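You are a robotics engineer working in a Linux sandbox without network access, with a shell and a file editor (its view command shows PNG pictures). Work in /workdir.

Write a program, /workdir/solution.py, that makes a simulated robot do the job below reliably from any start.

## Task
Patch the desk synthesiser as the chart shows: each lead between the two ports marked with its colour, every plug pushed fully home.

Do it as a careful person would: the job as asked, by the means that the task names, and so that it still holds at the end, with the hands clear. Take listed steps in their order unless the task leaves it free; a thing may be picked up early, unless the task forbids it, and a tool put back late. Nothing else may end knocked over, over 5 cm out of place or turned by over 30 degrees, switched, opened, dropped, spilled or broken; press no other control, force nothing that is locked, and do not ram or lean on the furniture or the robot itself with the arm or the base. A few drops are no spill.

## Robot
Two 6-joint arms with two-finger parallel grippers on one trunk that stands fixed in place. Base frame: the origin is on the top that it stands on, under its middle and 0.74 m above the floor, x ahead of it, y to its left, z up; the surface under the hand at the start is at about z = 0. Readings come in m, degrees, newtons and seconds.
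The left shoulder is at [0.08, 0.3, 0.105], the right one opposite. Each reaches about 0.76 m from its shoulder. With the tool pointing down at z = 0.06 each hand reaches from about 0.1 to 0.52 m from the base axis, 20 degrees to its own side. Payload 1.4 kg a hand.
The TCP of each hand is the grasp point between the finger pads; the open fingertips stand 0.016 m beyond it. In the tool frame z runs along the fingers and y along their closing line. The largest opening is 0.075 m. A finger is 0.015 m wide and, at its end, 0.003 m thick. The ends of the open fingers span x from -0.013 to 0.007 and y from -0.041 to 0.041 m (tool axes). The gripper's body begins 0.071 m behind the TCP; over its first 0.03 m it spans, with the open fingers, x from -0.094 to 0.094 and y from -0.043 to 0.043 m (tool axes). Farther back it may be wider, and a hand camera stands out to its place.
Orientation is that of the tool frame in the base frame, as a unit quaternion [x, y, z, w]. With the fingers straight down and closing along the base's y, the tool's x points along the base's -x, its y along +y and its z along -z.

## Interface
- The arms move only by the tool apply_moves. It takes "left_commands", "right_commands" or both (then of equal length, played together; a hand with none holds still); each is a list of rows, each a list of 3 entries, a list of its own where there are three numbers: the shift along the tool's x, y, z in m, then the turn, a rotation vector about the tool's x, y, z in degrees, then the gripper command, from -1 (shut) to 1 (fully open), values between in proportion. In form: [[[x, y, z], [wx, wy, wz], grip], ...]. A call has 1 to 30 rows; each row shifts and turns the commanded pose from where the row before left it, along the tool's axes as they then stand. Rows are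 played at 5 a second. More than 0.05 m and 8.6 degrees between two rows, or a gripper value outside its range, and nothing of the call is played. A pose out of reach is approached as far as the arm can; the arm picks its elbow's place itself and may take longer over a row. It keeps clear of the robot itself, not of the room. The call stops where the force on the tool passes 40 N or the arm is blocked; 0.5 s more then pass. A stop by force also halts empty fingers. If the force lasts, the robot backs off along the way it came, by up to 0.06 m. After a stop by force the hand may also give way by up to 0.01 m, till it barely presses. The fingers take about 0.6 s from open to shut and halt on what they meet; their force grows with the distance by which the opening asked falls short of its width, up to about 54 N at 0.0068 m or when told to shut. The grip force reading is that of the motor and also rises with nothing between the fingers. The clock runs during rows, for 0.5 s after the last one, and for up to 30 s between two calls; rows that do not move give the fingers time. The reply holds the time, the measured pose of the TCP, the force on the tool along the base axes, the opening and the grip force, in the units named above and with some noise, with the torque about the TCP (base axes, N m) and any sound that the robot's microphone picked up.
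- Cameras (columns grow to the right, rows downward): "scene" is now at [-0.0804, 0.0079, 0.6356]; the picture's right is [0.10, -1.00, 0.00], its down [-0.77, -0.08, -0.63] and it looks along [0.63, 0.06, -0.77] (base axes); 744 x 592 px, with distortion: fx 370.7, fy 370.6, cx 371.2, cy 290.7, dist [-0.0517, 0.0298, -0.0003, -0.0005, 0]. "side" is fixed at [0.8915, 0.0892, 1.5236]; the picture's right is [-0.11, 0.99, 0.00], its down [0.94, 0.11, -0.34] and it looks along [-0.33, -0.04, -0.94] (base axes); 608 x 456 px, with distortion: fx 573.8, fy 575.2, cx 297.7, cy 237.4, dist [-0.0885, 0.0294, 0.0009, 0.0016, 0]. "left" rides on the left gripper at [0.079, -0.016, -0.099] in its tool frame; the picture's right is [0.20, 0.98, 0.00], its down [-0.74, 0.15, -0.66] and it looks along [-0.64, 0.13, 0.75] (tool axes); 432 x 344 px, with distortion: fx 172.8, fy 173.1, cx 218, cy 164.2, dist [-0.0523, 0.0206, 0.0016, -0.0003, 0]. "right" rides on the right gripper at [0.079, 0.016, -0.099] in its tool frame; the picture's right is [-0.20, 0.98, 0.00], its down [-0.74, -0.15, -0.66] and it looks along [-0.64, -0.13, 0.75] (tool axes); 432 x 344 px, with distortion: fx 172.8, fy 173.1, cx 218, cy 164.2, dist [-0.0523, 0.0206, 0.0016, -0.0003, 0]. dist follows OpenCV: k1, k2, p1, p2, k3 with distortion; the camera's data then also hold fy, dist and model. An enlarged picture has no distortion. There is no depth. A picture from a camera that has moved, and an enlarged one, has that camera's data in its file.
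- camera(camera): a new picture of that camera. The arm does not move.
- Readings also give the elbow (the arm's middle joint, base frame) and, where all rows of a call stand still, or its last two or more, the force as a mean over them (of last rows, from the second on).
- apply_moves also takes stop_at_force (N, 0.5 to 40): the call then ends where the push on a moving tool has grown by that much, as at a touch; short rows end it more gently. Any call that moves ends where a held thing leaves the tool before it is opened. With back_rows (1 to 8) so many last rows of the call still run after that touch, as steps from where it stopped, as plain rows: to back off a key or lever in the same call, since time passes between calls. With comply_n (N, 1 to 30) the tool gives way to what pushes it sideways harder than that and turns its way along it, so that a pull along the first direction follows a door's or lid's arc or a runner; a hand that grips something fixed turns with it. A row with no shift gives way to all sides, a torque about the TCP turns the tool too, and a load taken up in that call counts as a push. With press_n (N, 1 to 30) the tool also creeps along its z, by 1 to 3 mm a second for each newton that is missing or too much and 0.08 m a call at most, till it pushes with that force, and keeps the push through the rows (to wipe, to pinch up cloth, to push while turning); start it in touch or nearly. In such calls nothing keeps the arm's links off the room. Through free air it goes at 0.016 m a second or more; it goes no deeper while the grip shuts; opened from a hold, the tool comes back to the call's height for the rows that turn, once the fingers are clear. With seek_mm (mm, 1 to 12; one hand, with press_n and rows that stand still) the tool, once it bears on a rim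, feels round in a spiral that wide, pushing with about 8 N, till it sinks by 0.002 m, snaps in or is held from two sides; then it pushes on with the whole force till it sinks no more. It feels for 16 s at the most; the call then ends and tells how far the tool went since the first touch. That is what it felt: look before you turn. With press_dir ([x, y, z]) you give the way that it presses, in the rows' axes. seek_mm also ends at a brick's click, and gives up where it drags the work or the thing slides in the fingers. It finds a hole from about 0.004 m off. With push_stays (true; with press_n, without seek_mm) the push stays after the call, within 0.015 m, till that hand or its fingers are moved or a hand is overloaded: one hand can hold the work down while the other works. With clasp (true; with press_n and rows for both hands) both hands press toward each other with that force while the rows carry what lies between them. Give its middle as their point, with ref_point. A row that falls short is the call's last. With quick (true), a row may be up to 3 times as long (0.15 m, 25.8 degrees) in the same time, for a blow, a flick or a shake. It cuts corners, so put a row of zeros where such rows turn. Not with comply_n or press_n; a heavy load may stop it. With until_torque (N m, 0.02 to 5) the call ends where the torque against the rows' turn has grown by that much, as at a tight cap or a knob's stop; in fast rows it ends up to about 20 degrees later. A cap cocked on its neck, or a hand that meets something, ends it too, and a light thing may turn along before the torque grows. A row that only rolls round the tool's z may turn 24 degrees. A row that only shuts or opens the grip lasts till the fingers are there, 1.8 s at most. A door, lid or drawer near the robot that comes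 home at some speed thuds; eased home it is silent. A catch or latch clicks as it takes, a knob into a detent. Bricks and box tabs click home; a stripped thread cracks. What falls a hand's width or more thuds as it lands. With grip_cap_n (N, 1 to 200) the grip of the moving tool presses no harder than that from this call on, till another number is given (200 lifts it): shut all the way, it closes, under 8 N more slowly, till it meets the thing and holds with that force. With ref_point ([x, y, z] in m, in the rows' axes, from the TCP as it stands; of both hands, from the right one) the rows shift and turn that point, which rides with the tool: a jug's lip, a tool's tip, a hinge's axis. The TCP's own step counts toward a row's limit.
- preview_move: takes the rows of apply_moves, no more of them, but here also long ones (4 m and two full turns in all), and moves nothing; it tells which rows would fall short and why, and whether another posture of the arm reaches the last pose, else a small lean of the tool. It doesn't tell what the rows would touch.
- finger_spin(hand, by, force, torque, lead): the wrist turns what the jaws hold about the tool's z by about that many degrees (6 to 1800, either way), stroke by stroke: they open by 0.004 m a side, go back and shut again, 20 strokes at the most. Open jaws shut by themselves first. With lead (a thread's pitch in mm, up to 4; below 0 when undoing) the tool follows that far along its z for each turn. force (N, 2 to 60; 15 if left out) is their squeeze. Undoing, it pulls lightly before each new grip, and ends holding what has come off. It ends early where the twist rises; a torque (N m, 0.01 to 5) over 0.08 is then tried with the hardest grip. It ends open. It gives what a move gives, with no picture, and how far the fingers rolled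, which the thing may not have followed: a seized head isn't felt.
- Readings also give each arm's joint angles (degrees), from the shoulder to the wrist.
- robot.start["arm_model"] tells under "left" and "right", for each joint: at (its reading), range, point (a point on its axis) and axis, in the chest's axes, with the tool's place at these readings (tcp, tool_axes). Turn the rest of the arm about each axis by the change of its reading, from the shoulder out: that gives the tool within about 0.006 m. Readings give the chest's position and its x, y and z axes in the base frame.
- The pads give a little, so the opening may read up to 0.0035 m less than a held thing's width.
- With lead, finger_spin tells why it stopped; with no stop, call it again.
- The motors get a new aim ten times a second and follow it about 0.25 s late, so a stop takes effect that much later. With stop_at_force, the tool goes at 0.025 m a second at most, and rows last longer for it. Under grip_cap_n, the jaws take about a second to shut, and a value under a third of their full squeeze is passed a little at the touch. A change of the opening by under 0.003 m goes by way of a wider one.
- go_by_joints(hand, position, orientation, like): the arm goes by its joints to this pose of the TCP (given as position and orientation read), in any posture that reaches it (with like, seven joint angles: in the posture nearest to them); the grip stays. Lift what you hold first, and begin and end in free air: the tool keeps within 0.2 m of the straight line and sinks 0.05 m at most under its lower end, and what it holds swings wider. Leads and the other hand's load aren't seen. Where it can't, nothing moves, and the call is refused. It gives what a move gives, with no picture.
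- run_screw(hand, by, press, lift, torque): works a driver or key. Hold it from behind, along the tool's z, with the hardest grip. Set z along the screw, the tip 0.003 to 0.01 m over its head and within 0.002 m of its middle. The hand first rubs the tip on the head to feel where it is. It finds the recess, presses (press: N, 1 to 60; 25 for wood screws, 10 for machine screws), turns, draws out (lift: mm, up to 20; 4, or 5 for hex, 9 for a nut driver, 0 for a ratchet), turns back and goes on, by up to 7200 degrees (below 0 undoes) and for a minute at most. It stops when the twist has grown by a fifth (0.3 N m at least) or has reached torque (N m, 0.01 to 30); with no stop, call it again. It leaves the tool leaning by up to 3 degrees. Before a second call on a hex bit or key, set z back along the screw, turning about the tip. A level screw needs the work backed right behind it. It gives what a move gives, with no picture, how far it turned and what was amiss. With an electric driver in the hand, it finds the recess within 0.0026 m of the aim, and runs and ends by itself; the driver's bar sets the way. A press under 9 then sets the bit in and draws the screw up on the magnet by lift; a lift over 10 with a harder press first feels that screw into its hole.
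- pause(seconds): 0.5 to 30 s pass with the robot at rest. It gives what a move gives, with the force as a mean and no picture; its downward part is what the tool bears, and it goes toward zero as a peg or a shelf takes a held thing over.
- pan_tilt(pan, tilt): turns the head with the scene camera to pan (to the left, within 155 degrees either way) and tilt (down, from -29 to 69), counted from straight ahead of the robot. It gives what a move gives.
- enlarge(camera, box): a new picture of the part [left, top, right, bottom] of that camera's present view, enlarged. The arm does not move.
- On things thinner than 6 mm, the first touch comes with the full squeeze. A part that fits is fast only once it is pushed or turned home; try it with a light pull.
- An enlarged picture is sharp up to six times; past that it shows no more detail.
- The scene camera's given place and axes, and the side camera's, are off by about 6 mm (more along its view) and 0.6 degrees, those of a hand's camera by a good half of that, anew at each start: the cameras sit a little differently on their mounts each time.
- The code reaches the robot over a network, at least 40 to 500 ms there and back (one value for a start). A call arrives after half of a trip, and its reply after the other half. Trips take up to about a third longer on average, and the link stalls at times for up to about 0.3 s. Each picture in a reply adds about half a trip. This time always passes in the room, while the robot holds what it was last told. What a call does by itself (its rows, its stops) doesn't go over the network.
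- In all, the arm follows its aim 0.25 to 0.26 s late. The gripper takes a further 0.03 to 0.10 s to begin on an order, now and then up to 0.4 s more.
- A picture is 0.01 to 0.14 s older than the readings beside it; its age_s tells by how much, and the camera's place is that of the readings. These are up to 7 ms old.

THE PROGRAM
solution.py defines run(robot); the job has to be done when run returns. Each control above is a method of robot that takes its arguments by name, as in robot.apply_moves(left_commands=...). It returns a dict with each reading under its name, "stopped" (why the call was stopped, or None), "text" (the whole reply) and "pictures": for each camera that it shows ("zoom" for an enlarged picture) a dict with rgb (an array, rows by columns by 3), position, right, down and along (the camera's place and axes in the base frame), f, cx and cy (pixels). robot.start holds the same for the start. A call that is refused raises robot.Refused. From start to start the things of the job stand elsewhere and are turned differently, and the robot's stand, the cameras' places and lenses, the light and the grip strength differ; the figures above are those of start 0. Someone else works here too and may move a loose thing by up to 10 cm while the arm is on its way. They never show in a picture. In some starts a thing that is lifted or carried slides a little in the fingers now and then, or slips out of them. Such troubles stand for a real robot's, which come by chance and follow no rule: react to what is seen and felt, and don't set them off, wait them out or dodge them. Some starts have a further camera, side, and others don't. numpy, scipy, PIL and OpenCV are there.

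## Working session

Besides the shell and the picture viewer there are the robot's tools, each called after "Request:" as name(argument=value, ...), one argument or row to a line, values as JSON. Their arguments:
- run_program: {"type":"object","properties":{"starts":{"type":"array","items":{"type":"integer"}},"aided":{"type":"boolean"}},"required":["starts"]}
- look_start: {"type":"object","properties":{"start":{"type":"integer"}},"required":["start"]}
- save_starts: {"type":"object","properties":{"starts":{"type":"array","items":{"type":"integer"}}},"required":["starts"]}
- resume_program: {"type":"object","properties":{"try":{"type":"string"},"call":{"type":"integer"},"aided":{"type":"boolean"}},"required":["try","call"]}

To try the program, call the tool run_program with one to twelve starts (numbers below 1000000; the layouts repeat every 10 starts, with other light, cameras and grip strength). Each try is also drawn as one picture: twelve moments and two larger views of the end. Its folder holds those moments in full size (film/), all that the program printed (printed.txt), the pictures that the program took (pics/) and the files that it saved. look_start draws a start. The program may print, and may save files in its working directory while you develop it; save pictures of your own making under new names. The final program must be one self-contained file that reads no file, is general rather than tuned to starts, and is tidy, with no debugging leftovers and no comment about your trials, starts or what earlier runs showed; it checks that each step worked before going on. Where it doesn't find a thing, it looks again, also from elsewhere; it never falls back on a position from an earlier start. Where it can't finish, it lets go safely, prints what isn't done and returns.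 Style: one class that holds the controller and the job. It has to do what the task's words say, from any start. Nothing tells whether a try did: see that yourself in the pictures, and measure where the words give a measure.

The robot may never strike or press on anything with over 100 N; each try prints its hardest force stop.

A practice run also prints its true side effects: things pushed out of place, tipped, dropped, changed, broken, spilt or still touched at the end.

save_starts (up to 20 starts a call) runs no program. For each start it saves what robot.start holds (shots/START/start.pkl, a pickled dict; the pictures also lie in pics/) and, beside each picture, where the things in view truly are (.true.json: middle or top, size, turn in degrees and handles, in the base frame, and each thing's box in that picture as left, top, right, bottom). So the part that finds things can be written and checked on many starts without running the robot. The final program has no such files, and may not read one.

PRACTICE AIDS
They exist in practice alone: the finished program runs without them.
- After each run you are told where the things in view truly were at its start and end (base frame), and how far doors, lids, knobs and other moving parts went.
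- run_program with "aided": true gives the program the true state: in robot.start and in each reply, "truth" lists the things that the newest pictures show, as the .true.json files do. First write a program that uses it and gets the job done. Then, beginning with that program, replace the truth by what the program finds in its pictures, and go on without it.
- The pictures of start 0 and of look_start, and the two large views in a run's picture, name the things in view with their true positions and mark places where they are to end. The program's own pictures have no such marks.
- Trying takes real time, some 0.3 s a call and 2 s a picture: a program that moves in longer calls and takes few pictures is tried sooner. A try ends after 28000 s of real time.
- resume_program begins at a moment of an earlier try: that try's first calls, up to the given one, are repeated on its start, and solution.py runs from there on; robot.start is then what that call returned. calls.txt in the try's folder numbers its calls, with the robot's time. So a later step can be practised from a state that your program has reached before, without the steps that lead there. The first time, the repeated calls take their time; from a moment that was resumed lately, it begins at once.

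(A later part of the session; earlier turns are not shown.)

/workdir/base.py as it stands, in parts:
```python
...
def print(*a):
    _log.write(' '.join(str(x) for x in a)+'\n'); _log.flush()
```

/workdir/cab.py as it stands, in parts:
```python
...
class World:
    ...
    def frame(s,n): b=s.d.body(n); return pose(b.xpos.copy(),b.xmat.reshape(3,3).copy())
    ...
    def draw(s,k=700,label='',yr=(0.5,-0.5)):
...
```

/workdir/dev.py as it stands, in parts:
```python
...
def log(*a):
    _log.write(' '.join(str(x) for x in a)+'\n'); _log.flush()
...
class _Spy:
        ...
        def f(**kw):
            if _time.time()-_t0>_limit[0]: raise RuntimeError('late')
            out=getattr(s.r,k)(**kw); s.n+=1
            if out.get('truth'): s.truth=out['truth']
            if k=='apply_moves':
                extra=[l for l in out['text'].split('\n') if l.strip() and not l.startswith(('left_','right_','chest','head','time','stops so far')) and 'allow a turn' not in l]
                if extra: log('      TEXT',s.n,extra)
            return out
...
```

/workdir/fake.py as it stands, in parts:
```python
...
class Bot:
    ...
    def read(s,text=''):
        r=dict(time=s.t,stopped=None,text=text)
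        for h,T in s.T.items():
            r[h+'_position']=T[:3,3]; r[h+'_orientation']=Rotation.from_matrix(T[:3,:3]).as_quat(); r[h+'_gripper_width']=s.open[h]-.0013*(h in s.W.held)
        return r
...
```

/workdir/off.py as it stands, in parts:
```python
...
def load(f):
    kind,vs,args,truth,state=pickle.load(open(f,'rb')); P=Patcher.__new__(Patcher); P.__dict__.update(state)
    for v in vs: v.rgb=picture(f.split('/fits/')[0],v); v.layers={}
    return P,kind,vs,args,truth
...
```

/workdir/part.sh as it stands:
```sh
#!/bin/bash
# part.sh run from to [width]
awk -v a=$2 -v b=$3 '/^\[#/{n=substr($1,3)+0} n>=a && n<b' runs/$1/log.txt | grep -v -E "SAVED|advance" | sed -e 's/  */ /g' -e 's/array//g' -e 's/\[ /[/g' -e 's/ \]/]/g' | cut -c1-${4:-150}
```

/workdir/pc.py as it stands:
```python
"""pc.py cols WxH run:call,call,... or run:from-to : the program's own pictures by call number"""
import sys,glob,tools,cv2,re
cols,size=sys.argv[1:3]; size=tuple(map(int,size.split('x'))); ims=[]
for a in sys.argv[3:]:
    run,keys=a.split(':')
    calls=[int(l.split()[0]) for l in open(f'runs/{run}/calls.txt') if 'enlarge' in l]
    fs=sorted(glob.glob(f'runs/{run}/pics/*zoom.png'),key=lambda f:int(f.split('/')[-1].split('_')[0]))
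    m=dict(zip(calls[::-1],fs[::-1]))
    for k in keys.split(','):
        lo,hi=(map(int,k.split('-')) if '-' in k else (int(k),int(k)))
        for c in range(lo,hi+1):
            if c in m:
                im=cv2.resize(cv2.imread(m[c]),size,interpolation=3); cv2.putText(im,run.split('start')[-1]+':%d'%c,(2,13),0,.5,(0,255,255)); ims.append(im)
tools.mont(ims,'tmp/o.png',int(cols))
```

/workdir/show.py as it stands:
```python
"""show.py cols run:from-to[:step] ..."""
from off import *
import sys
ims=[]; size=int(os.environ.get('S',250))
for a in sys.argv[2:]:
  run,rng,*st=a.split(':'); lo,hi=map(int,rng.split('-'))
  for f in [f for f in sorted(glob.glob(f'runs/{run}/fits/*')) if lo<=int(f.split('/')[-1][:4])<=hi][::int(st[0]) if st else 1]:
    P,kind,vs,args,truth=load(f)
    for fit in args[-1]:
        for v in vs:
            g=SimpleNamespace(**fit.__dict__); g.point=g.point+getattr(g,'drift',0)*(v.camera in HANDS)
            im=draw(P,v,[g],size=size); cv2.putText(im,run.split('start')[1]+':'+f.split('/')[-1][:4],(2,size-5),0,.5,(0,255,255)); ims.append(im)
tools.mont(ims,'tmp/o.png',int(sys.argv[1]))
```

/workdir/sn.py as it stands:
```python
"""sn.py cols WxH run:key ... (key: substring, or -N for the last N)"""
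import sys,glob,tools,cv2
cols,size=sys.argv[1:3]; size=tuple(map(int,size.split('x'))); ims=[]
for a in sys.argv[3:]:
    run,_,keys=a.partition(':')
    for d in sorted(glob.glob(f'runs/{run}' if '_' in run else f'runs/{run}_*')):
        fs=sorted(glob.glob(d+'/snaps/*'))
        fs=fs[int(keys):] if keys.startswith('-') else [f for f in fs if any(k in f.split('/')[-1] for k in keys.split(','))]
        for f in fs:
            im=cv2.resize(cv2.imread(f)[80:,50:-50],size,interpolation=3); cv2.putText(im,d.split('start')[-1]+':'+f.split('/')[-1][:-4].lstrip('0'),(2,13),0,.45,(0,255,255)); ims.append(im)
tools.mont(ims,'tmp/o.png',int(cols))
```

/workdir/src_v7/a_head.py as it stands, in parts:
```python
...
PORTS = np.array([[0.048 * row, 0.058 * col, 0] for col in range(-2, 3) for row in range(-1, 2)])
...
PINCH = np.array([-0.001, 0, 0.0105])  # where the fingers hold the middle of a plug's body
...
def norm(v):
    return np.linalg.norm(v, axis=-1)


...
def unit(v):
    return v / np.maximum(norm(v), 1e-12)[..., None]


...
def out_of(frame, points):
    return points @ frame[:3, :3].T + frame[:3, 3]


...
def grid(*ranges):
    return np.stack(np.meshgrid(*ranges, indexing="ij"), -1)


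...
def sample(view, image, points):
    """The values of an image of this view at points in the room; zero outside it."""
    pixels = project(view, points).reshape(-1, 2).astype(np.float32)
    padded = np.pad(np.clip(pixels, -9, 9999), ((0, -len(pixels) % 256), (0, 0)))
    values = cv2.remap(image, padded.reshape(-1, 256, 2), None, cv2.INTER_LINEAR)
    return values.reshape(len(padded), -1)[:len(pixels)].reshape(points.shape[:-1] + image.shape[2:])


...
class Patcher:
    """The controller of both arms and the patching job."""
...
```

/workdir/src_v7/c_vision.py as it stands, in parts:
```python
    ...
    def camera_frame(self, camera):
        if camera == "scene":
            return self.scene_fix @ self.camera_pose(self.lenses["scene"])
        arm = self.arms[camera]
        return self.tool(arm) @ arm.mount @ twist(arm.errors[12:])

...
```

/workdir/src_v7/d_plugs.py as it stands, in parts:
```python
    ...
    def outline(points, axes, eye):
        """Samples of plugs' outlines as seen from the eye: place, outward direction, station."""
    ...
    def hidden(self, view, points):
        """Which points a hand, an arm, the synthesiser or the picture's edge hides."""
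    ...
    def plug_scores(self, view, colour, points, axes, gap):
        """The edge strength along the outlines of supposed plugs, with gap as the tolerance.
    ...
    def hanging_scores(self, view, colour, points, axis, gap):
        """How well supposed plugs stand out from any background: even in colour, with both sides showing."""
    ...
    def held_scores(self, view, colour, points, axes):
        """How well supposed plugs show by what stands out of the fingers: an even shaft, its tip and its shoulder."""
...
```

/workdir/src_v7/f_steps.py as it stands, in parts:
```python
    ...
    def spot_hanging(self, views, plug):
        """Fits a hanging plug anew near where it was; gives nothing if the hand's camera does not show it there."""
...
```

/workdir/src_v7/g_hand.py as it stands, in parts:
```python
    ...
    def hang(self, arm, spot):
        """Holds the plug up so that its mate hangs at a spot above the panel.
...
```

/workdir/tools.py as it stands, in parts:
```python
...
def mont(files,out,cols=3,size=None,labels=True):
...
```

View /workdir/tmp/o.png

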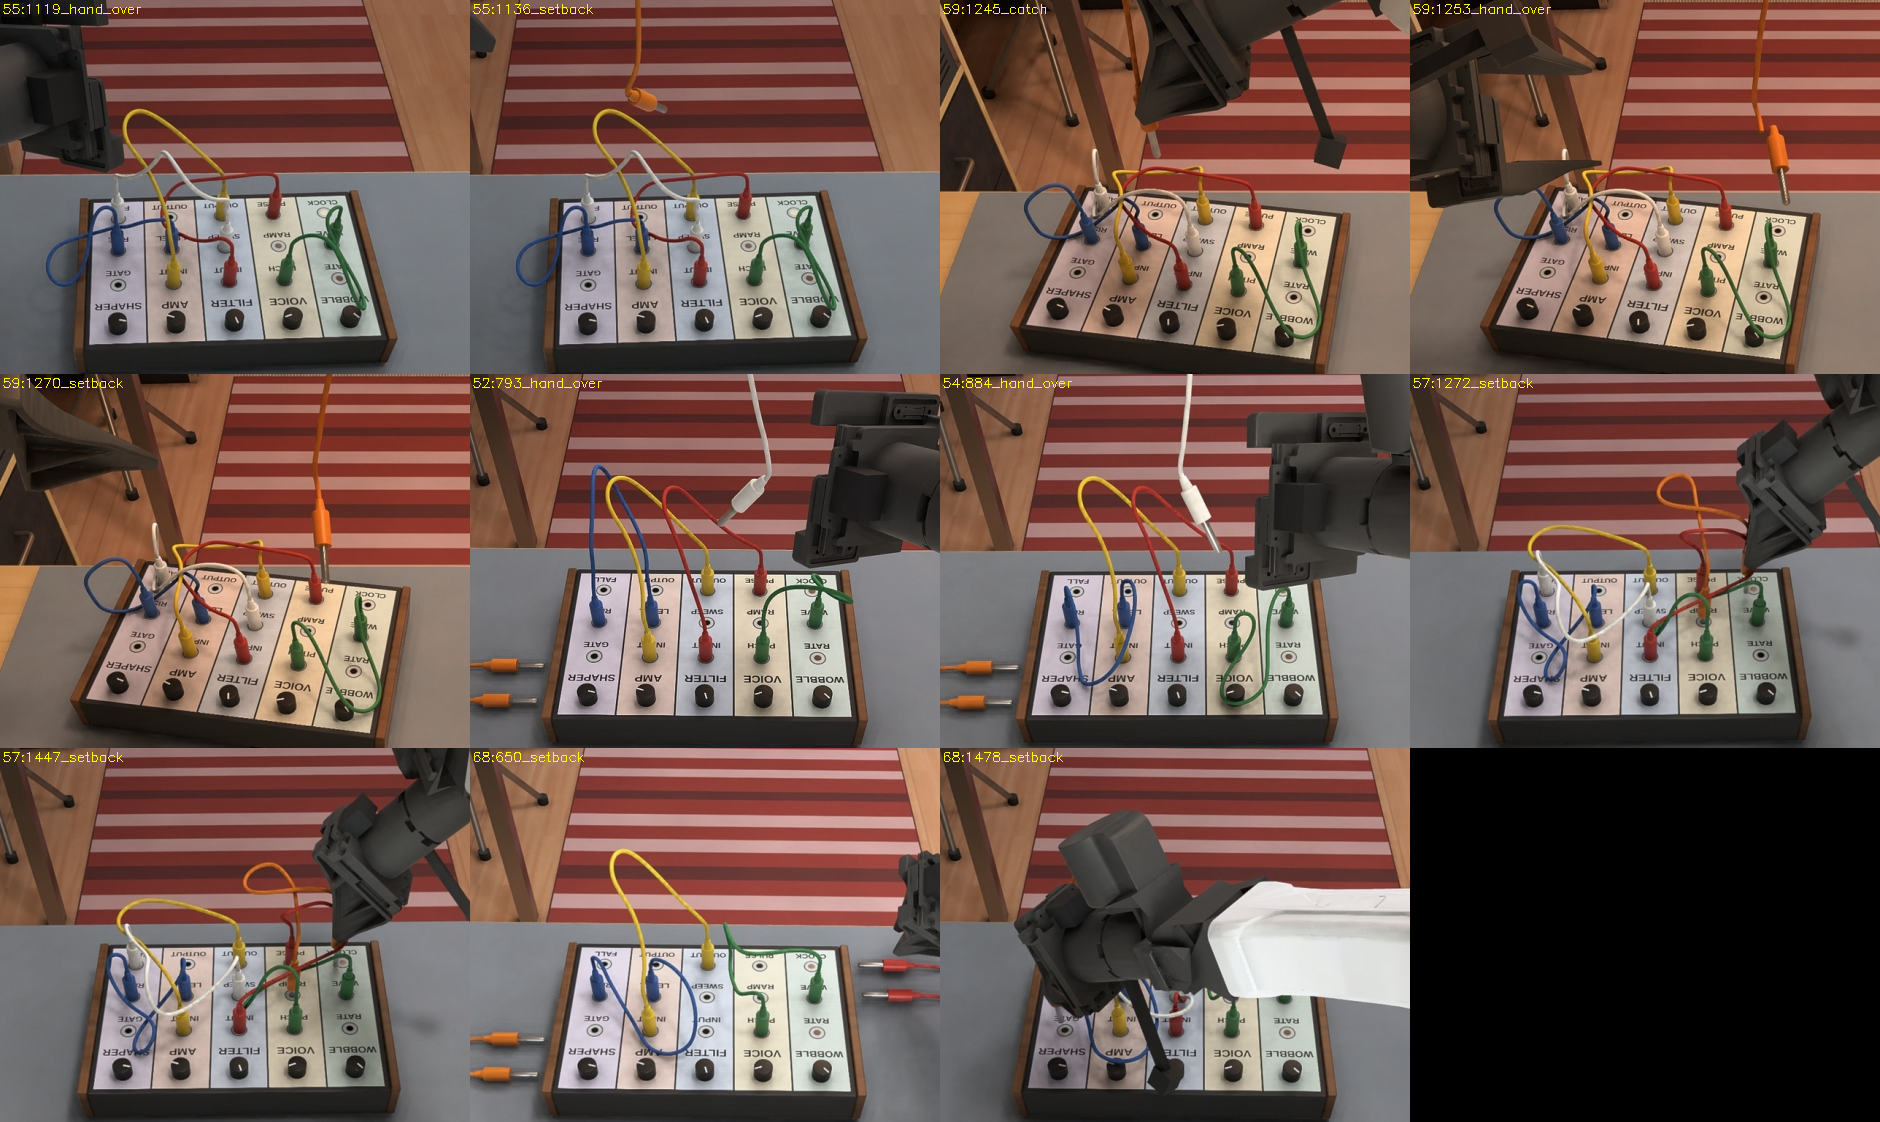

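```bash
cd /workdir && ./part.sh 036_start59 1209 1270 190 | grep -E "seek|held|hanging" | sed -e 's/ dr [^]]*\]//' | cut -c1-130; echo; ./part.sh 036_start68 637 650 190 | cut -c1-150; echo; ./part.sh 036_start57 1145 1175 190 | grep -v "reg "| cut -c1-150 | head -30; python3 sn.py 4 470x374 036_start57:enter,let_go | true; python3 - <<'E'
import glob,os
print([os.path.basename(f)[:-4] for f in sorted(glob.glob('/workdir/runs/036_start57/snaps/*'))][-18:])
E
S=300 python3 show.py 6 036_start59:1253-1270
```

```text
 seek [1212, 1213] True [25. 121. 17.] [0.14 -0.01 -0.99] []
 hanging [1215, 1216] c [0.4105 0.134 0.2667] ax [0.06 -0.02 -1.] tilt 4 sc 0.58 0.72 [] off [3. 44. -2.]
 hanging [1220, 1221] c [0.4153 0.1355 0.2779] ax [0.04 -0.02 -1.] tilt 3 sc 0.64 0.62 [] off [11. 9. 11.]
 hanging [1224, 1225] c [0.4152 0.1476 0.2806] ax [0.06 -0.02 -1.] tilt 4 sc 0.32 0.56 [] off [5. 9. 6.]
 hanging [1227, 1228] c [0.4177 0.1473 0.2776] ax [0.05 -0.02 -1.] tilt 3 sc 0.50 0.49 [] off [5. 9. 1.]
 hanging [1231, 1232] c [0.4086 0.1326 0.2699] ax [0.06 -0.03 -1.] tilt 3 sc 0.59 0.77 [] off [-5. -16. -13.]
 hanging [1234, 1235] c [0.4092 0.1326 0.2693] ax [0.05 -0.03 -1.] tilt 4 sc 0.57 0.75 [] off [-5. -16. -13.]
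 hanging [1238, 1239] c [0.4084 0.1325 0.27] ax [0.05 -0.03 -1.] tilt 4 sc 0.56 0.72 [] off [-1. -0. -8.]
 hanging [1242, 1243] c [0.4113 0.1334 0.2679] ax [0.05 -0.04 -1.] tilt 4 sc 0.64 0.74 [] off [-1. -1. -1.]
 held [6.2 -0.4 11.2] slant 67.8 skew 0.4 q [40. 34. 28. 61. 44. -24.]
 seek [1256, 1257] False [-2. 30. -10.] [-0.41 -0.01 -0.91] []
 seek [1260, 1261] False [-5. 27. -8.] [-0.4 -0.07 -0.91] []
 seek [1264, 1265] False [1. 27. -11.] [-0.4 0.05 -0.91] []
 seek [1268, 1269] False [-68. 21. 39.] [-0.41 -0.03 -0.91] []
[#1269 t1880 r4450] SETBACK the hanging orange plug does not show

[#637 t754 r1861] take red@[0.5279 -0.1903 0.0281] ax [0.6 0.56 -0.57] port None
 plan red@[0.5279 -0.1903 0.0281] ax [0.6 0.56 -0.57] port None goal 5 -> right slant 40 angle 53 cost 12.5
 travel 638 right [13. 9. 103. 27. -13. 109.] span 0.000 open 0.0267
 refit [639, 640] c [0.5437 -0.2004 0.0119] ax [0.34 0.56 -0.75] tilt 41 dr [0.2 0.9 -0.] sc 0.49 0.57 [([0.542, -0.192, 0.016], 90)]
 plan red@[0.545 -0.1982 0.0089] ax [0.34 0.56 -0.75] port None goal 5 -> right slant 40 angle 31 cost 5.3
 travel 641 right [9. 28. 70. 61. -7. 107.] span 0.000 open 0.0267
 refit [642, 643] c [0.5428 -0.1957 0.0227] ax [0.1 0.52 -0.85] tilt 32 dr [-1.1 3.3 -1.8] sc 0.28 0.61 [([0.542, -0.192, 0.016], 90)]
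 plan red@[0.5432 -0.1937 0.0193] ax [0.1 0.52 -0.85] port None goal 5 -> right slant 40 angle 37 cost 4.0
 travel 644 right [11. 30. 65. 63. -9. 81.] span 0.000 open 0.0267
 refit [645, 646] c [0.5447 -0.2001 0.0143] ax [0.39 0.16 -0.91] tilt 25 dr [-0.7 0.6 -0.7] sc 0.33 0.48 [([0.542, -0.192, 0.016], 90)]
 plan red@[0.5463 -0.1995 0.0107] ax [0.39 0.16 -0.91] port None goal 5 -> right slant 33 angle 90 cost 5.9
 travel 647 right [2. 25. 81. 45. 42. -81.] span 0.000 open 0.0267
 refit [648, 649] c [0.5447 -0.1997 0.009] ax [0.49 0.6 -0.63] tilt 51 dr [1. 0.5 1.1] sc 0.46 0.35 [([0.542, -0.192, 0.016], 90)]
[#649 t785 r1893] SETBACK a red plug does not show clearly

[#1145 t1530 r3621] enter right 2
 glide 1146 r z 189 lag [-2.5 -0.3 -3.3 -1.6 -2.6 -2.1] F [-11.5, 6.6, -9.9] held
 glide 1148 r z 130 lag [-0.9 0.1 0.3 -1.7 -1.9 -0.7] F [5.0, 1.6, 2.8] held
 fit [1149, 1150] c [0.4887 -0.0867 0.1113] ax [-0.03 0.1 -0.99] tilt 6 dr [-0.2 -0.1 -0.1] sc 0.42 0.72 []
 held [1. 0.7 11.2] slant 44.7 skew 0.2 ('miss', ([-14.7, 13.1, 22.4])) q [14. 31. 56. 73. 48. -65.]
 steer 1151 [13.3 -8.1 -13.4] moved [5. -1.4 -13.5] lag [-1.3 0.4 -0.7 -2.1 -4.4 -1.] F [-12.7, 2.7, -3.6]
 steer 1152 [8.3 -6.7 0.1] moved [2. 0.9 0.2] lag [-1.6 0.4 -1. -2.5 -4.5 -1.1] F [-5.2, 2.8, -0.3]
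 steer 1153 [6.3 -7.6 -0.1] moved [1.4 0.7 1.7] lag [-1.7 0.4 -0.9 -2.7 -4.4 -1.4] F [-7.8, 2.7, -2.1]
 fit [1154, 1155] c [0.4963 -0.0867 0.0997] ax [-0.03 -0.03 -1.] tilt 2 dr [-0.4 -0.1 -0.1] sc 0.41 0.68 []
 held [0.9 0.9 11.5] slant 48.3 skew 0.3 ('miss', ([-7. , 8.9, 10.6])) q [15. 34. 53. 74. 44. -65.]
 steer 1156 [5.7 -10.6 -5.8] moved [1.6 -0.2 -7.5] lag [-2. -0.4 -0.4 -2.8 -4.1 -1.6] F [5.2, 4.7, 2.7]
 steer 1157 [4.1 -10.4 -0.3] moved [-1.2 -0.5 0.6] lag [-2. -0.5 -0.4 -2.7 -4.2 -1.6] F [3.2, 4.2, 2.4]
 steer 1158 [5.3 -9.9 -1.9] moved [0. -0.1 -0.1] lag [-2. -0.6 -0.2 -3. -4.2 -1.6] F [1.3, 4.9, 1.5]
 steer 1159 [5.3 -9.8 -1.8] moved [0. -0.1 0.] lag [-2. -0.7 -0.1 -3. -4.2 -1.6] F [2.7, 4.5, 2.0]
 steer 1160 [5.3 -9.7 -1.8] moved [-0.4 -0.1 -0.] lag [-1.9 -0.5 -0.4 -2.6 -4.3 -1.5] F [2.4, 5.3, 1.4]
 steer 1161 [5.7 -9.6 -1.8] moved [0.1 -0.1 -0.2] lag [-1.9 -0.3 -0.9 -2.4 -4.3 -1.6] F [-4.0, 4.5, 0.0]
 steer 1162 [5.6 -9.5 -1.6] moved [0.7 0. 2.3] lag [-1.9 -0.2 -0.6 -3. -4.3 -1.6] F [-10.9, 4.1, -3.7]
 steer 1163 [4.9 -9.5 -6.9] moved [0.1 0.1 -1.5] lag [-1.9 -0.2 0.1 -3.4 -4.2 -1.4] F [0.6, 4.9, 2.4]
 dip False
 bear 1164 -1.5 tip [492.8 -85.2 6.1] F [0.7, 1.5, 0.3]
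 steer 1165 [9.2 -11.5 -0.8] moved [1.7 -2.5 2.1] lag [-1.5 -0.5 -0.2 -2.4 -3.6 -0.6] F [4.4, 4.1, 1.6]
 steer 1166 [7.5 -9. -4.9] moved [1.4 0. -1.7] lag [-1.9 -0.4 -0.1 -2.9 -4.3 -1.3] F [-1.6, 5.1, 0.3]
 steer 1167 [6.1 -9.1 -4.2] moved [-0.2 -0.3 -2.2] lag [-1.9 -0.3 -0.2 -2.8 -4.3 -1.5] F [2.4, 4.7, 1.3]
 steer 1168 [6.3 -8.8 -2.] moved [-0. -0.1 -0.4] lag [-1.9 -0.1 -0.5 -2.8 -4.2 -1.5] F [-6.8, 3.3, -0.6]
 steer 1169 [6.3 -8.7 -1.6] moved [0.6 0. 2.] lag [-1.8 0. -0.3 -3.2 -4.3 -1.3] F [-7.9, 5.0, -1.9]
 steer 1170 [5.7 -8.7 -3.6] moved [0. 0. 0.1] lag [-1.8 0.3 -0.3 -3. -4.3 -1.3] F [-1.7, 4.9, 1.4]
 steer 1171 [5.7 -8.7 -3.7] moved [-0.1 -0.1 -2.2] lag [-1.8 0.4 -0.5 -2.8 -4.4 -1.1] F [-1.3, 4.4, 1.3]
 steer 1172 [5.8 -8.6 -4.5] moved [0.2 0.2 -0.5] lag [-1.9 0.5 -0.2 -3.3 -4.3 -1.] F [-5.0, 4.8, 0.6]
 dip False
 bear 1173 -1.5 tip [492.7 -86. 5.5] F [-8.0, 1.9, -3.1]
['0822_enter', '0843_let_go', '0861_enter', '0895_enter', '0921_let_go', '0959_enter', '0985_let_go', '1025_catch', '1049_enter', '1070_let_go', '1100_enter', '1121_let_go', '1272_setback', '1274_let_go', '1299_enter', '1447_setback', '1449_let_go', '1473_enter']
```

View /workdir/tmp/o.png

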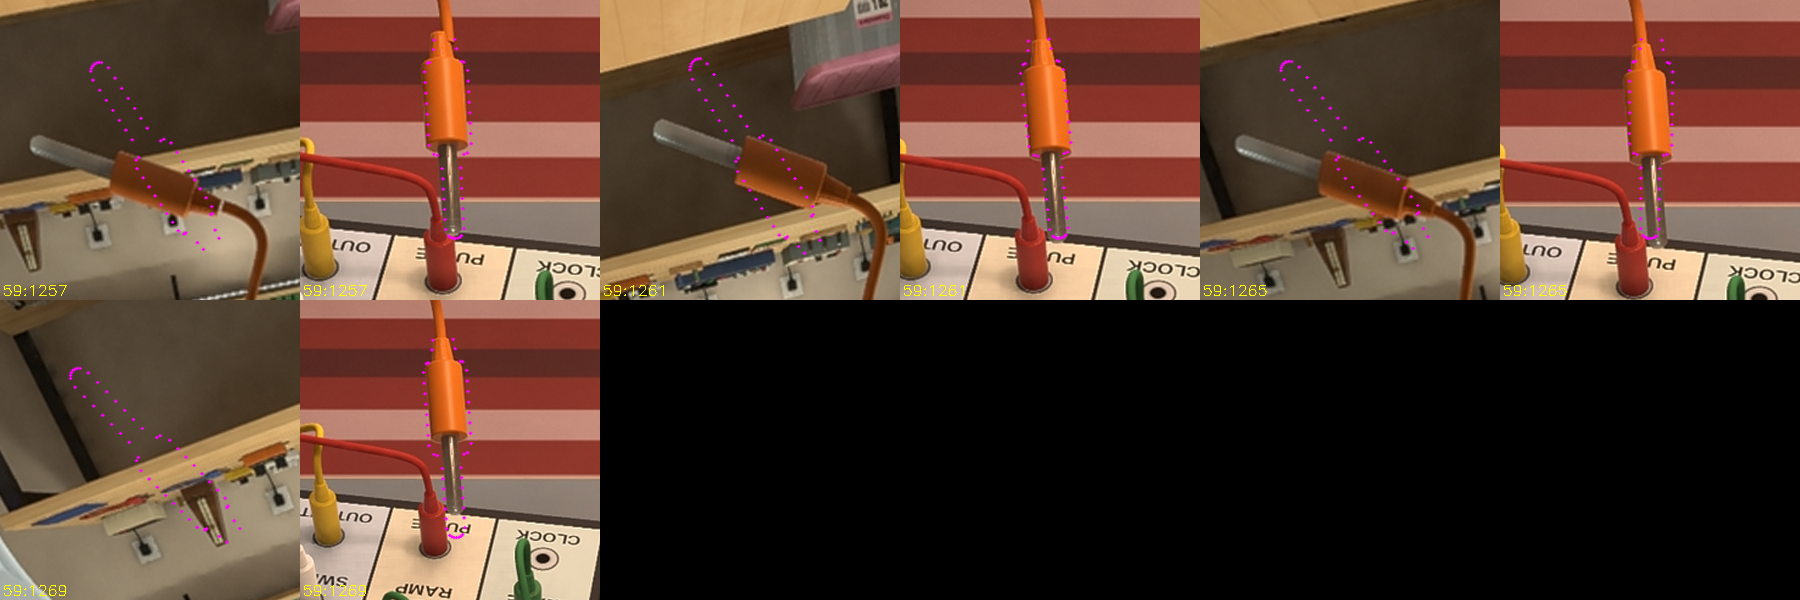

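```bash
cd /workdir && cat > k1.py <<'E'
import glob,re
for d in sorted(glob.glob('runs/03[56]_*')):
    L=open(d+'/log.txt').read().split('\n'); out=[]; th=None
    for i,l in enumerate(L):
        m=re.match(r'\[#(\d+) t(\d+) r\d+\] (\w+)',l)
        if m and m[3]=='lift': th=int(m[2])
        if m and m[3]=='hand_over':
            h=next((x for x in L[i:i+40] if 'hanging' in x and 'None' not in x),None); c=next((x for x in L[i:] if '] catch' in x),'- - - - - -'); s=next((x for x in L[i:] if 'held [' in x),'slant 0')
            out.append('%s%d:%s>%s'%(c.split()[5][0],int(m[2])-th,h and ','.join(re.search(r'ax \[(.*?)\]',h)[1].split()[:2]).replace('0.','.'),re.search(r'slant (\S+)',s)[1][:2]))
    print(d[-2:],*out[:4])
E
python3 k1.py; cat > k2.py <<'E'
from off import *
import re
out=[]
for run in sorted(glob.glob('runs/03[56]_*')):
    Q=state(f'{run}/state_prep.pkl')
    calls=[int(l.split()[0]) for l in open(f'{run}/calls.txt') if 'enlarge' in l]
    fs=sorted(glob.glob(f'{run}/pics/*zoom.png'),key=lambda f:int(f.split('/')[-1].split('_')[0]))
    m=dict(zip(calls[::-1],fs[::-1]))
    def pale(n,frame):
        j=json.load(open(m[n][:-4]+'.json'))
        v=SimpleNamespace(frame=frame,rgb=cv2.imread(m[n])[...,::-1].astype('f4')/255,f=j['f'],centre=np.array([j['cx'],j['cy']]))
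        p=sample(v,v.rgb,out_of(Q.mat,PORTS+0.018*Y))
        a=p[p.min(1)>0.6*p.min(1).max()].mean(0) ; return a/a.mean()
    regs={}
    for l in open(run+'/log.txt'):
        if 'study_chart' in l: break
        if l.startswith('      reg'): regs[int(l.split()[1])]=int(l.split()[2])
    ns=[n for n,k in regs.items() if k>=10]
    cast={'scene':pale(ns[0],Q.camera_frame('scene')),'left':pale(ns[1],Q.arms['left'].sightings[0][1]),'right':pale(ns[8],Q.arms['right'].sightings[0][1])}
    pickle.dump((cast,m),open(run+'/cast.pkl','wb'))
E
python3 k2.py; cat >> off.py <<'E'
_casts={}
def loadb(f,wb=True):
    kind,vs,args,truth,state=pickle.load(open(f,'rb')); P=Patcher.__new__(Patcher); P.__dict__.update(state)
    run=f.split('/fits/')[0]
    if run not in _casts: _casts[run]=pickle.load(open(run+'/cast.pkl','rb'))
    cast,m=_casts[run]
    for v in vs: v.rgb=np.ascontiguousarray(cv2.imread(m[v.n])[...,::-1].astype('f4')/255/(cast[v.camera] if wb else 1),'f4'); v.layers={}
    return P,kind,vs,args,truth
E
ls runs/03[56]_*/fits | grep -c hang; ls runs/03[56]_*/fits | grep -c seek; ls runs/03[56]_*/fits | grep -c _ray
```

```text
30 g55:-.08,-.13>56 w40:-.1,.03>54
31 g36:-.11,-.07>64
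32 g39:-.14,.02>58 w64:.08,.41>77 w110:.08,.42>74 w151:.08,.42>77
33
34
35 g40:-.05,-.02>56 w41:-.03,-.03>58
36 g46:-.27,-.31>76 g96:-.25,-.3>75 g150:-.23,-.3>73 g195:-.2,-.29>75
37 w39:-.1,.02>57
38 g40:-.06,-.01>57 y140:-.2,-.28>69
40 g59:-.08,-.03>59 w143:-.04,.01>58
41 g38:-.13,-.1>64
45 g40:-.09,.01>59 w40:-.11,.>58
50 g46:-.15,-.06>61 w35:-.08,.07>58
51 g40:-.11,-.11>63
52 g36:-.08,-.>62 w75:.22,-.23>52
53 w36:-.06,-.02>63
54 w39:-.11,.13>56 w116:-.45,-.45>56
878
268
654Traceback (most recent call last):
  File "/workdir/k1.py", line 9, in <module>
    out.append('%s%d:%s>%s'%(c.split()[5][0],int(m[2])-th,h and ','.join(re.search(r'ax \[(.*?)\]',h)[1].split()[:2]).replace('0.','.'),re.search(r'slant (\S+)',s)[1][:2]))
                                                                         ~~~~~~~~~~~~~~~~~~~~~~~~~~~~^^^
TypeError: 'NoneType' object is not subscriptable
```

```bash
cd /workdir && cat > k3.py <<'E'
from off import *
import sys,collections
from multiprocessing import Pool
def new(self,views,plug,neutral=0.4,p=0.5,mode=0):
    hand, head = views
    places = plug.point + 0.0015 * grid([0], np.arange(-14, 15), np.arange(-13, 14))[0]
    covered = self.hidden(head, self.outline(places, plug.axis, head.frame[:3, 3])[0])
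    far = np.where(covered, neutral, self.plug_scores(head, plug.colour, places, plug.axis, 0.0011)).mean(-1)
    points = places + 0.0018 * np.arange(-12, 13)[:, None, None, None] * unit(plug.point - head.frame[:3, 3])
    near = self.hanging_scores(hand, plug.colour, points, plug.axis, 0.0014)
    held = self.held_scores(hand, plug.colour, points.reshape(-1,3), plug.axis).reshape(near.shape)
    return points.astype('f4'),near.astype('f4'),held.astype('f4'),covered,self.plug_scores(head, plug.colour, places, plug.axis, 0.0011).astype('f4')
def job(f):
    kind,vs,args,truth,st=pickle.load(open(f,'rb'))
    col,spot,fits=args
    t=[np.array(x['centre']) for x in truth or [] if x['name']==col+' patch plug']
    if not t: return
    t=min(t,key=lambda c:c[2])
    if col!='white' and hash(int(f.split('_')[-1][:-4]))%5: return
    tilt=[x.get('tilt') for x in truth if x['name']==col+' patch plug' and x['centre'][2]==t[2]][0]
    if tilt>12: return
    P,kind,vs,args,truth=loadb(f)
    arm=P.arms[vs[0].camera]; tool=[h[1] for h in vs[0].hands if h[0].hand==arm.hand][0]
    if norm(out_of(tool,PINCH)-t)>0.08: return
    rng=np.random.default_rng(int(f.split('_')[-1][:-4]))
    ax=fits[0].axis if norm(fits[0].point-t)<.015 else -Z
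    plug=SimpleNamespace(colour=col,point=t+0.004*ax+rng.uniform(-1,1,3)*[.006,.009,.003],axis=ax)
    t0=time.time(); r=new(P,vs,plug); t1=time.time()
    o=P.spot_hanging(vs,plug)
    return f,col,t+0.004*ax,plug.point,(t-out_of(tool,PINCH))[1]*-arm.side,o and o.point,r,t1-t0,time.time()-t1
if __name__=='__main__':
    with Pool(2) as p: R=[r for r in p.map(job,sorted(glob.glob('runs/03[56]_*/fits/*_hang_*')),4) if r]
    pickle.dump(R,open('tmp/hang.pkl','wb')); print(len(R),np.mean([r[-2:] for r in R],0))
E
time python3 k3.py
```

```text
250 [2.9645 1.1234]
real	8m43.207s
user	14m34.581s
sys	1m20.194s
```

```bash
cd /workdir && cat > k4.py <<'E'
from off import *
import collections
R=pickle.load(open('tmp/hang.pkl','rb'))
off=collections.defaultdict(list)
for f,col,t,prior,ahead,o,r,*_ in R:
    if o is not None and norm(o-t)<.012: off[f.split('/')[1]].append(o-t)
off={k:np.median(v,0) for k,v in off.items()}
def ev(fn,name):
    E=collections.defaultdict(list)
    for f,col,t,prior,ahead,o,r,*_ in R:
        p=fn(o,prior,*r); e=np.ones(3) if p is None else p-t-off.get(f.split('/')[1],0)
        E[col=='white',ahead<.02].append(norm(e*[.6,1,1]))
    print('%-22s'%name,*['| %s%s n%d >4:%d >8:%d'%('W' if k[0] else 'c','near' if k[1] else 'far',len(v),(np.array(v)>.004).sum(),(np.array(v)>.008).sum()) for k,v in sorted(E.items())])
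ev(lambda o,*a:o,'old')
for neutral in (.3,.45,.6):
  for pn,ph,pf in ((1,0,2),(1,0,4),(0,1,1),(0,1,2),(1,2,4),(1,2,8)):
    def fn(o,prior,points,near,held,cov,far):
        far=maximum_filter(np.where(cov,neutral,far).mean(-1),3)
        s=near**pn*np.maximum(held,0)**ph*far**pf
        return points.reshape(-1,3)[s.argmax()]
    ev(fn,str((neutral,pn,ph,pf)))
E
python3 k4.py
```

```text
old                    | cfar n47 >4:13 >8:6 | cnear n43 >4:5 >8:2 | Wfar n82 >4:21 >8:5 | Wnear n78 >4:23 >8:17
(0.3, 1, 0, 2)         | cfar n47 >4:14 >8:7 | cnear n43 >4:11 >8:3 | Wfar n82 >4:30 >8:4 | Wnear n78 >4:30 >8:21
(0.3, 1, 0, 4)         | cfar n47 >4:15 >8:6 | cnear n43 >4:11 >8:3 | Wfar n82 >4:32 >8:6 | Wnear n78 >4:31 >8:22
(0.3, 0, 1, 1)         | cfar n47 >4:16 >8:7 | cnear n43 >4:14 >8:4 | Wfar n82 >4:32 >8:7 | Wnear n78 >4:27 >8:14
(0.3, 0, 1, 2)         | cfar n47 >4:15 >8:7 | cnear n43 >4:12 >8:2 | Wfar n82 >4:32 >8:3 | Wnear n78 >4:25 >8:14
(0.3, 1, 2, 4)         | cfar n47 >4:13 >8:7 | cnear n43 >4:13 >8:4 | Wfar n82 >4:32 >8:5 | Wnear n78 >4:21 >8:10
(0.3, 1, 2, 8)         | cfar n47 >4:14 >8:6 | cnear n43 >4:11 >8:1 | Wfar n82 >4:32 >8:6 | Wnear n78 >4:19 >8:10
(0.45, 1, 0, 2)        | cfar n47 >4:14 >8:7 | cnear n43 >4:11 >8:3 | Wfar n82 >4:30 >8:4 | Wnear n78 >4:32 >8:21
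(0.45, 1, 0, 4)        | cfar n47 >4:15 >8:6 | cnear n43 >4:10 >8:3 | Wfar n82 >4:32 >8:6 | Wnear n78 >4:27 >8:19
(0.45, 0, 1, 1)        | cfar n47 >4:16 >8:7 | cnear n43 >4:13 >8:4 | Wfar n82 >4:32 >8:7 | Wnear n78 >4:27 >8:14
(0.45, 0, 1, 2)        | cfar n47 >4:15 >8:7 | cnear n43 >4:14 >8:4 | Wfar n82 >4:32 >8:3 | Wnear n78 >4:25 >8:16
(0.45, 1, 2, 4)        | cfar n47 >4:13 >8:7 | cnear n43 >4:13 >8:4 | Wfar n82 >4:32 >8:5 | Wnear n78 >4:23 >8:8
(0.45, 1, 2, 8)        | cfar n47 >4:14 >8:6 | cnear n43 >4:10 >8:1 | Wfar n82 >4:32 >8:6 | Wnear n78 >4:15 >8:7
(0.6, 1, 0, 2)         | cfar n47 >4:14 >8:7 | cnear n43 >4:11 >8:3 | Wfar n82 >4:30 >8:4 | Wnear n78 >4:31 >8:20
(0.6, 1, 0, 4)         | cfar n47 >4:15 >8:6 | cnear n43 >4:10 >8:3 | Wfar n82 >4:32 >8:6 | Wnear n78 >4:26 >8:18
(0.6, 0, 1, 1)         | cfar n47 >4:16 >8:7 | cnear n43 >4:14 >8:4 | Wfar n82 >4:32 >8:7 | Wnear n78 >4:26 >8:15
(0.6, 0, 1, 2)         | cfar n47 >4:15 >8:7 | cnear n43 >4:15 >8:4 | Wfar n82 >4:32 >8:3 | Wnear n78 >4:23 >8:14
(0.6, 1, 2, 4)         | cfar n47 >4:13 >8:7 | cnear n43 >4:11 >8:4 | Wfar n82 >4:32 >8:5 | Wnear n78 >4:21 >8:9
(0.6, 1, 2, 8)         | cfar n47 >4:14 >8:6 | cnear n43 >4:11 >8:2 | Wfar n82 >4:32 >8:6 | Wnear n78 >4:17 >8:8
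```

```bash
cd /workdir && cat > k5.py <<'E'
exec(open('k4.py').read().split("ev(lambda o")[0])
def mk(neutral,pn,ph,pf,sig,top,k=3):
    def fn(o,prior,points,near,held,cov,far):
        far=maximum_filter(np.where(cov,neutral,far).mean(-1),k)
        far=far*(far>=np.sort(far.ravel())[-top])
        s=near**pn*np.maximum(held,0)**ph*far**pf*np.exp(-(norm(points-prior)/sig)**2)
        return points.reshape(-1,3)[s.argmax()]
    return fn
for a in [(.45,1,2,8,1,150),(.45,1,2,8,.02,150),(.45,1,2,8,.012,150),(.45,1,2,12,.015,100),(.45,1,0,8,.015,100),(.45,1,0,16,.015,100),(.45,0,1,4,.02,100),(.45,0,1,8,.02,100),(.45,1,1,8,.015,100)]: ev(mk(*a),str(a))
fn=mk(.45,1,2,12,.015,100); ims=[]
for f,col,t,prior,ahead,o,r,*_ in R:
    p=fn(o,prior,*r); e=p-t-off.get(f.split('/')[1],0)
    if ahead<.02 and norm(e*[.6,1,1])>.006:
        print(f,col,(e*1000).round(),round(ahead*1000))
        P,kind,vs,args,truth=loadb(f)
        for v in vs:
            v.rgb=v.rgb.clip(0,1); ims.append(draw(P,v,[SimpleNamespace(point=p,axis=-Z)],size=230))
tools.mont(ims[:24],'tmp/o.png',8)
E
python3 k5.py
```

```text
(0.45, 1, 2, 8, 1, 150) | cfar n47 >4:14 >8:6 | cnear n43 >4:10 >8:1 | Wfar n82 >4:32 >8:6 | Wnear n78 >4:16 >8:7
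(0.45, 1, 2, 8, 0.02, 150) | cfar n47 >4:13 >8:6 | cnear n43 >4:10 >8:0 | Wfar n82 >4:32 >8:4 | Wnear n78 >4:15 >8:5
(0.45, 1, 2, 8, 0.012, 150) | cfar n47 >4:13 >8:5 | cnear n43 >4:8 >8:0 | Wfar n82 >4:30 >8:3 | Wnear n78 >4:16 >8:4
(0.45, 1, 2, 12, 0.015, 100) | cfar n47 >4:13 >8:5 | cnear n43 >4:10 >8:0 | Wfar n82 >4:30 >8:4 | Wnear n78 >4:13 >8:5
(0.45, 1, 0, 8, 0.015, 100) | cfar n47 >4:15 >8:5 | cnear n43 >4:10 >8:2 | Wfar n82 >4:30 >8:3 | Wnear n78 >4:17 >8:4
(0.45, 1, 0, 16, 0.015, 100) | cfar n47 >4:14 >8:5 | cnear n43 >4:11 >8:2 | Wfar n82 >4:30 >8:3 | Wnear n78 >4:18 >8:5
(0.45, 0, 1, 4, 0.02, 100) | cfar n47 >4:13 >8:3 | cnear n43 >4:9 >8:1 | Wfar n82 >4:30 >8:2 | Wnear n78 >4:17 >8:5
(0.45, 0, 1, 8, 0.02, 100) | cfar n47 >4:12 >8:3 | cnear n43 >4:9 >8:1 | Wfar n82 >4:30 >8:2 | Wnear n78 >4:19 >8:8
(0.45, 1, 1, 8, 0.015, 100) | cfar n47 >4:13 >8:5 | cnear n43 >4:8 >8:0 | Wfar n82 >4:30 >8:4 | Wnear n78 >4:15 >8:4
runs/035_start30/fits/0269_hang_25.pkl green [10. -0. -5.] 12
runs/035_start30/fits/0310_hang_35.pkl green [ 8.  3. -5.] -5
runs/035_start30/fits/0792_hang_80.pkl white [ 7.  3. -5.] -6
runs/035_start30/fits/0823_hang_87.pkl white [ 4.  8. -6.] 12
runs/035_start30/fits/0826_hang_88.pkl white [ 8.  2. -4.] 4
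runs/035_start40/fits/0780_hang_90.pkl white [ -1. -10.   3.] -13
runs/035_start40/fits/0783_hang_91.pkl white [  5.  -7. -13.] -13
runs/035_start40/fits/0805_hang_97.pkl white [-0. -6.  3.] -14
runs/036_start52/fits/0081_hang_10.pkl blue [-10.   2.   2.] 8
runs/036_start55/fits/0249_hang_25.pkl green [-12.  -0.   1.] -7
runs/036_start55/fits/0877_hang_92.pkl white [ 4. -6.  2.] -10
runs/036_start57/fits/0786_hang_82.pkl white [ 6. -7. -7.] -14
runs/036_start57/fits/0789_hang_83.pkl white [ 6. -0. -8.] -6
```

View /workdir/tmp/o.png

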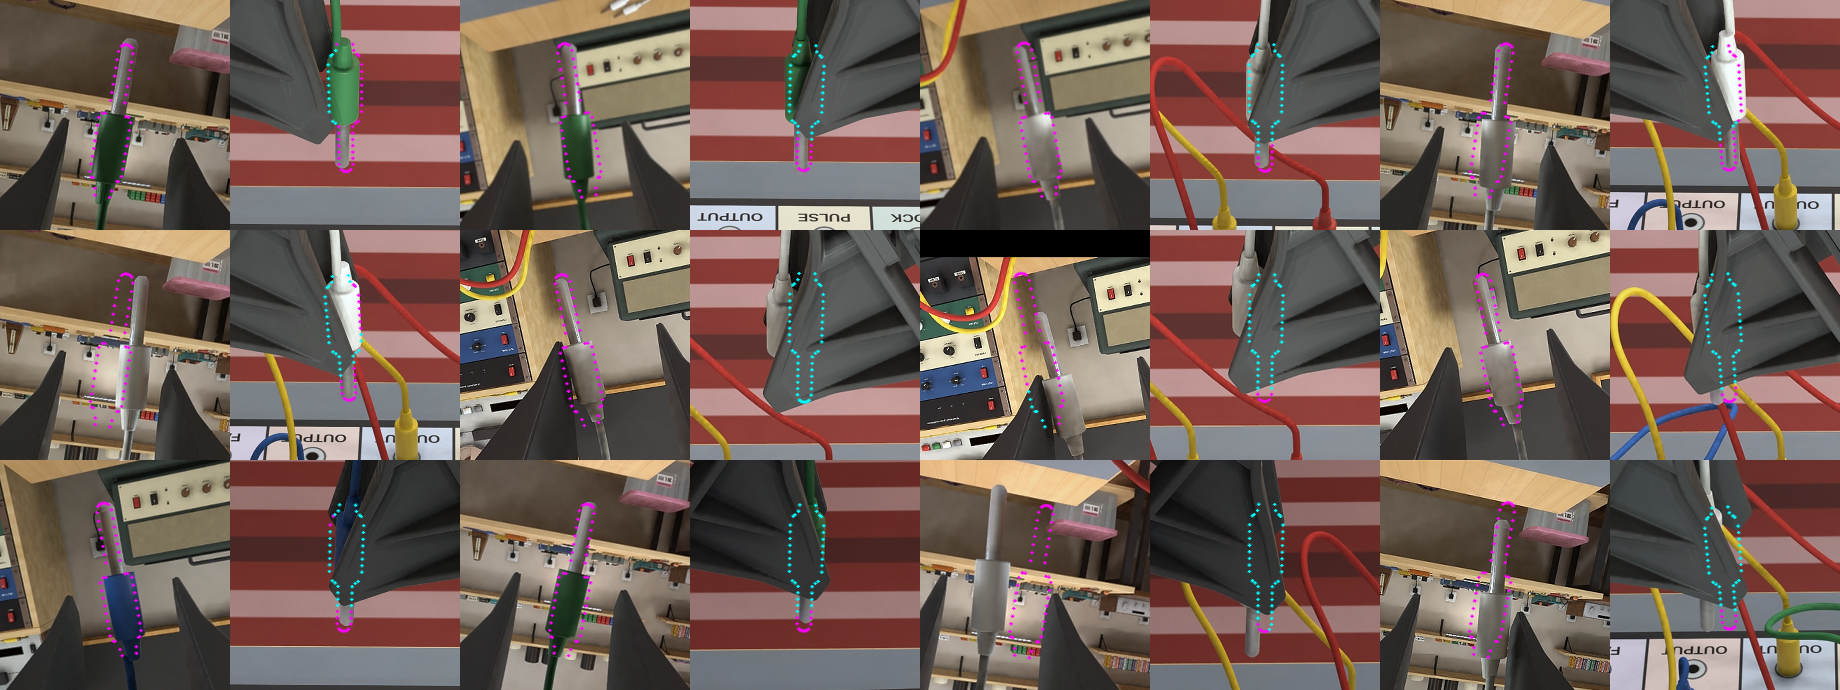

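```bash
cd /workdir && grep -h "seek .* True" runs/036_*/log.txt | sed -e 's/.*True \[//' -e 's/\].*//' | python3 -c "
import sys,numpy as np
a=np.array([[float(x) for x in l.split()] for l in sys.stdin]); print(len(a)); print(np.percentile(a,[0,2,10,50,90,98,100],axis=0).round()); print(a[(abs(a)>[40,55,25]).any(1)].tolist())"; python3 pc.py 3 600x477 036_start59:1213 036_start59:920,921; ./part.sh 036_start59 1199 1212 | cut -c1-150
```

```text
96
[[-111.  -53.  -11.]
 [-108.  -46.   -9.]
 [ -22.  -33.   -6.]
 [   3.   -8.   -1.]
 [  15.   30.    5.]
 [  25.   52.    9.]
 [  28.  121.   17.]]
[[-111.0, -29.0, 5.0], [-101.0, -30.0, -5.0], [-108.0, -29.0, 3.0], [-108.0, -29.0, 3.0], [-108.0, -29.0, 3.0], [-106.0, -27.0, 14.0], [-105.0, -15.0, 7.0], [25.0, 121.0, 17.0]]
[#1199 t1727 r4147] take orange@[0.3813 0.3505 0.016] ax [-0.57 0.82 0.] port None
 plan orange@[0.3813 0.3505 0.016] ax [-0.57 0.82 0.] port None goal 2 -> left slant -120 angle 0 cost 13.0
 travel 1200 left [30. 9. 105. 61. -30. -100.] span 0.000 open 0.0268
 refit [1201, 1202] c [0.3836 0.3474 0.016] ax [-0.56 0.83 -0.] tilt 90 dr [-0.6 -2.1 0.1] sc 0.67 0.28 []
 plan orange@[0.3814 0.3507 0.016] ax [-0.56 0.83 -0.] port None goal 2 -> left slant -120 angle 0 cost 13.0
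 glide 1203 l z 47 lag [0.5 0.7 1. -0.6 -0.1 -0.1] F [2.3, 2.8, 1.6] free
 steer 1204 [-4.1 1.5 -14.4] moved [-4.5 -0.1 -15.7] lag [0.8 0.5 1. -0.7 -0. -0.4] F [0.0, -0.9, 1.4]
 steer 1205 [0.4 1.6 -5.7] moved [0.6 1.5 -5.9] lag [0.8 0.6 0.7 -0.3 0.1 -0.4] F [2.1, 0.3, 1.3]
 fingers 1206 (0,) 0.0126 52.9
[#1206 t1750 r4158] lift left
 glide 1207 l z 72 lag [0.3 -0.8 0.3 0. -0.2 -0.1] F [-0.4, 0.1, -2.8] held
[#1207 t1752 r4162] hang left [0.385 0.0162 0.25]
[#1209 t1764 r4185] catch right orange@None ax None port None [0.385 0.0162 0.25]
 travel 1210 right [8. 4. 60. 87. 61. -69.] span 0.000 open 0.0694
 seek [1212, 1213] True [25. 121. 17.] [0.14 -0.01 -0.99] []
 glide 1214 r z 289 lag [0.2 0.9 -1.1 0.9 -0.3 0.2] F [1.7, 0.0, 0.6] free
 hanging [1215, 1216] c [0.4105 0.134 0.2667] ax [0.06 -0.02 -1.] tilt 4 dr [3. -0.3 5.9] sc 0.58 0.72 [] off [3. 44. -2.]
 glide 1217 r z 284 lag [0.2 0.2 -0.7 -0.4 -0. 0.4] F [-0.9, -2.0, -2.1] free
 steer 1218 [-1.3 7.3 4.1] moved [-10.2 -0.8 -4.6] lag [0.5 6.1 -12.8 6.6 -0.4 -0.3] F [-1.2, -1.5, -2.4]
 steer 1219 [9. 8.1 8.7] moved [0.1 -0.8 2.7] lag [0.6 3.8 -7.1 3.8 -0.5 -0.2] F [-1.1, -1.0, -2.4]
 hanging [1220, 1221] c [0.4153 0.1355 0.2779] ax [0.04 -0.02 -1.] tilt 3 dr [0. 0.2 -0.] sc 0.64 0.62 [] off [11. 9. 11.]
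 steer 1222 [10.8 10.1 10.7] moved [5.3 10.4 3.] lag [0. 0.2 -0.3 -0.5 -0.1 0.5] F [-2.3, -1.7, -0.8]
 steer 1223 [5.5 -0.3 7.6] moved [3.8 1.3 6.4] lag [-0.3 2.9 -5.8 3.4 0.4 0.6] F [-1.0, 0.2, -1.5]
 hanging [1224, 1225] c [0.4152 0.1476 0.2806] ax [0.06 -0.02 -1.] tilt 4 dr [3.6 -1.7 2.6] sc 0.32 0.56 [] off [5. 9. 6.]
 hanging [1227, 1228] c [0.4177 0.1473 0.2776] ax [0.05 -0.02 -1.] tilt 3 dr [0.8 -3.7 1.4] sc 0.50 0.49 [] off [5. 9. 1.]
 steer 1229 [4.6 10.3 0.5] moved [6.8 11. -19.5] lag [-0.2 -2. 0.9 -1.7 0.2 0.4] F [6.5, 6.2, 3.8]
 steer 1230 [-2.1 -0.7 20.] moved [-2. -0.5 28.9] lag [-0.1 -0.4 -0.8 0.2 -0. -0.1] F [4.5, 4.3, 3.4]
 hanging [1231, 1232] c [0.4086 0.1326 0.2699] ax [0.06 -0.03 -1.] tilt 3 dr [5.5 -0.1 5.6] sc 0.59 0.77 [] off [-5. -16. -13.]
 hanging [1234, 1235] c [0.4092 0.1326 0.2693] ax [0.05 -0.03 -1.] tilt 4 dr [5. -0.2 6.1] sc 0.57 0.75 [] off [-5. -16. -13.]
 steer 1236 [-4.6 -14.6 -12.4] moved [-8.5 -16.6 -5.1] lag [-0.2 0.4 -0.6 -0.2 0.3 -0.1] F [-7.2, -5.0, -6.7]
 steer 1237 [3.9 2. -7.3] moved [2.4 0.7 0.1] lag [-0.2 1.3 -1.1 0.5 0.3 -0.3] F [-2.7, -1.6, -1.0]
 hanging [1238, 1239] c [0.4084 0.1325 0.27] ax [0.05 -0.03 -1.] tilt 4 dr [3.6 0.1 5.6] sc 0.56 0.72 [] off [-1. -0. -8.]
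 steer 1240 [-0.6 1.1 -7.] moved [2.1 0.8 -8.8] lag [0.1 0.7 -0.5 0.3 -0. -0.1] F [0.1, 0.3, 1.3]
 steer 1241 [-2.7 0.3 1.8] moved [-0.8 0.4 0.1] lag [0.3 0.4 -0.4 0.5 -0.3 -0.1] F [3.0, 1.9, 2.2]
 hanging [1242, 1243] c [0.4113 0.1334 0.2679] ax [0.05 -0.04 -1.] tilt 4 dr [1.8 -0.5 5.4] sc 0.64 0.74 [] off [-1. -1. -1.]
 fingers 1244 (0,) 0.0125 53.5
 fit [1246] c [0.4141 0.1318 0.2647] ax [-0.01 -0.05 -1.] tilt 3 dr [0.1 -0. 0.] sc 0.21 0.47 []
 held [6.2 -0.4 11.2] slant 67.8 skew 0.4 q [40. 34. 28. 61. 44. -24.]
```

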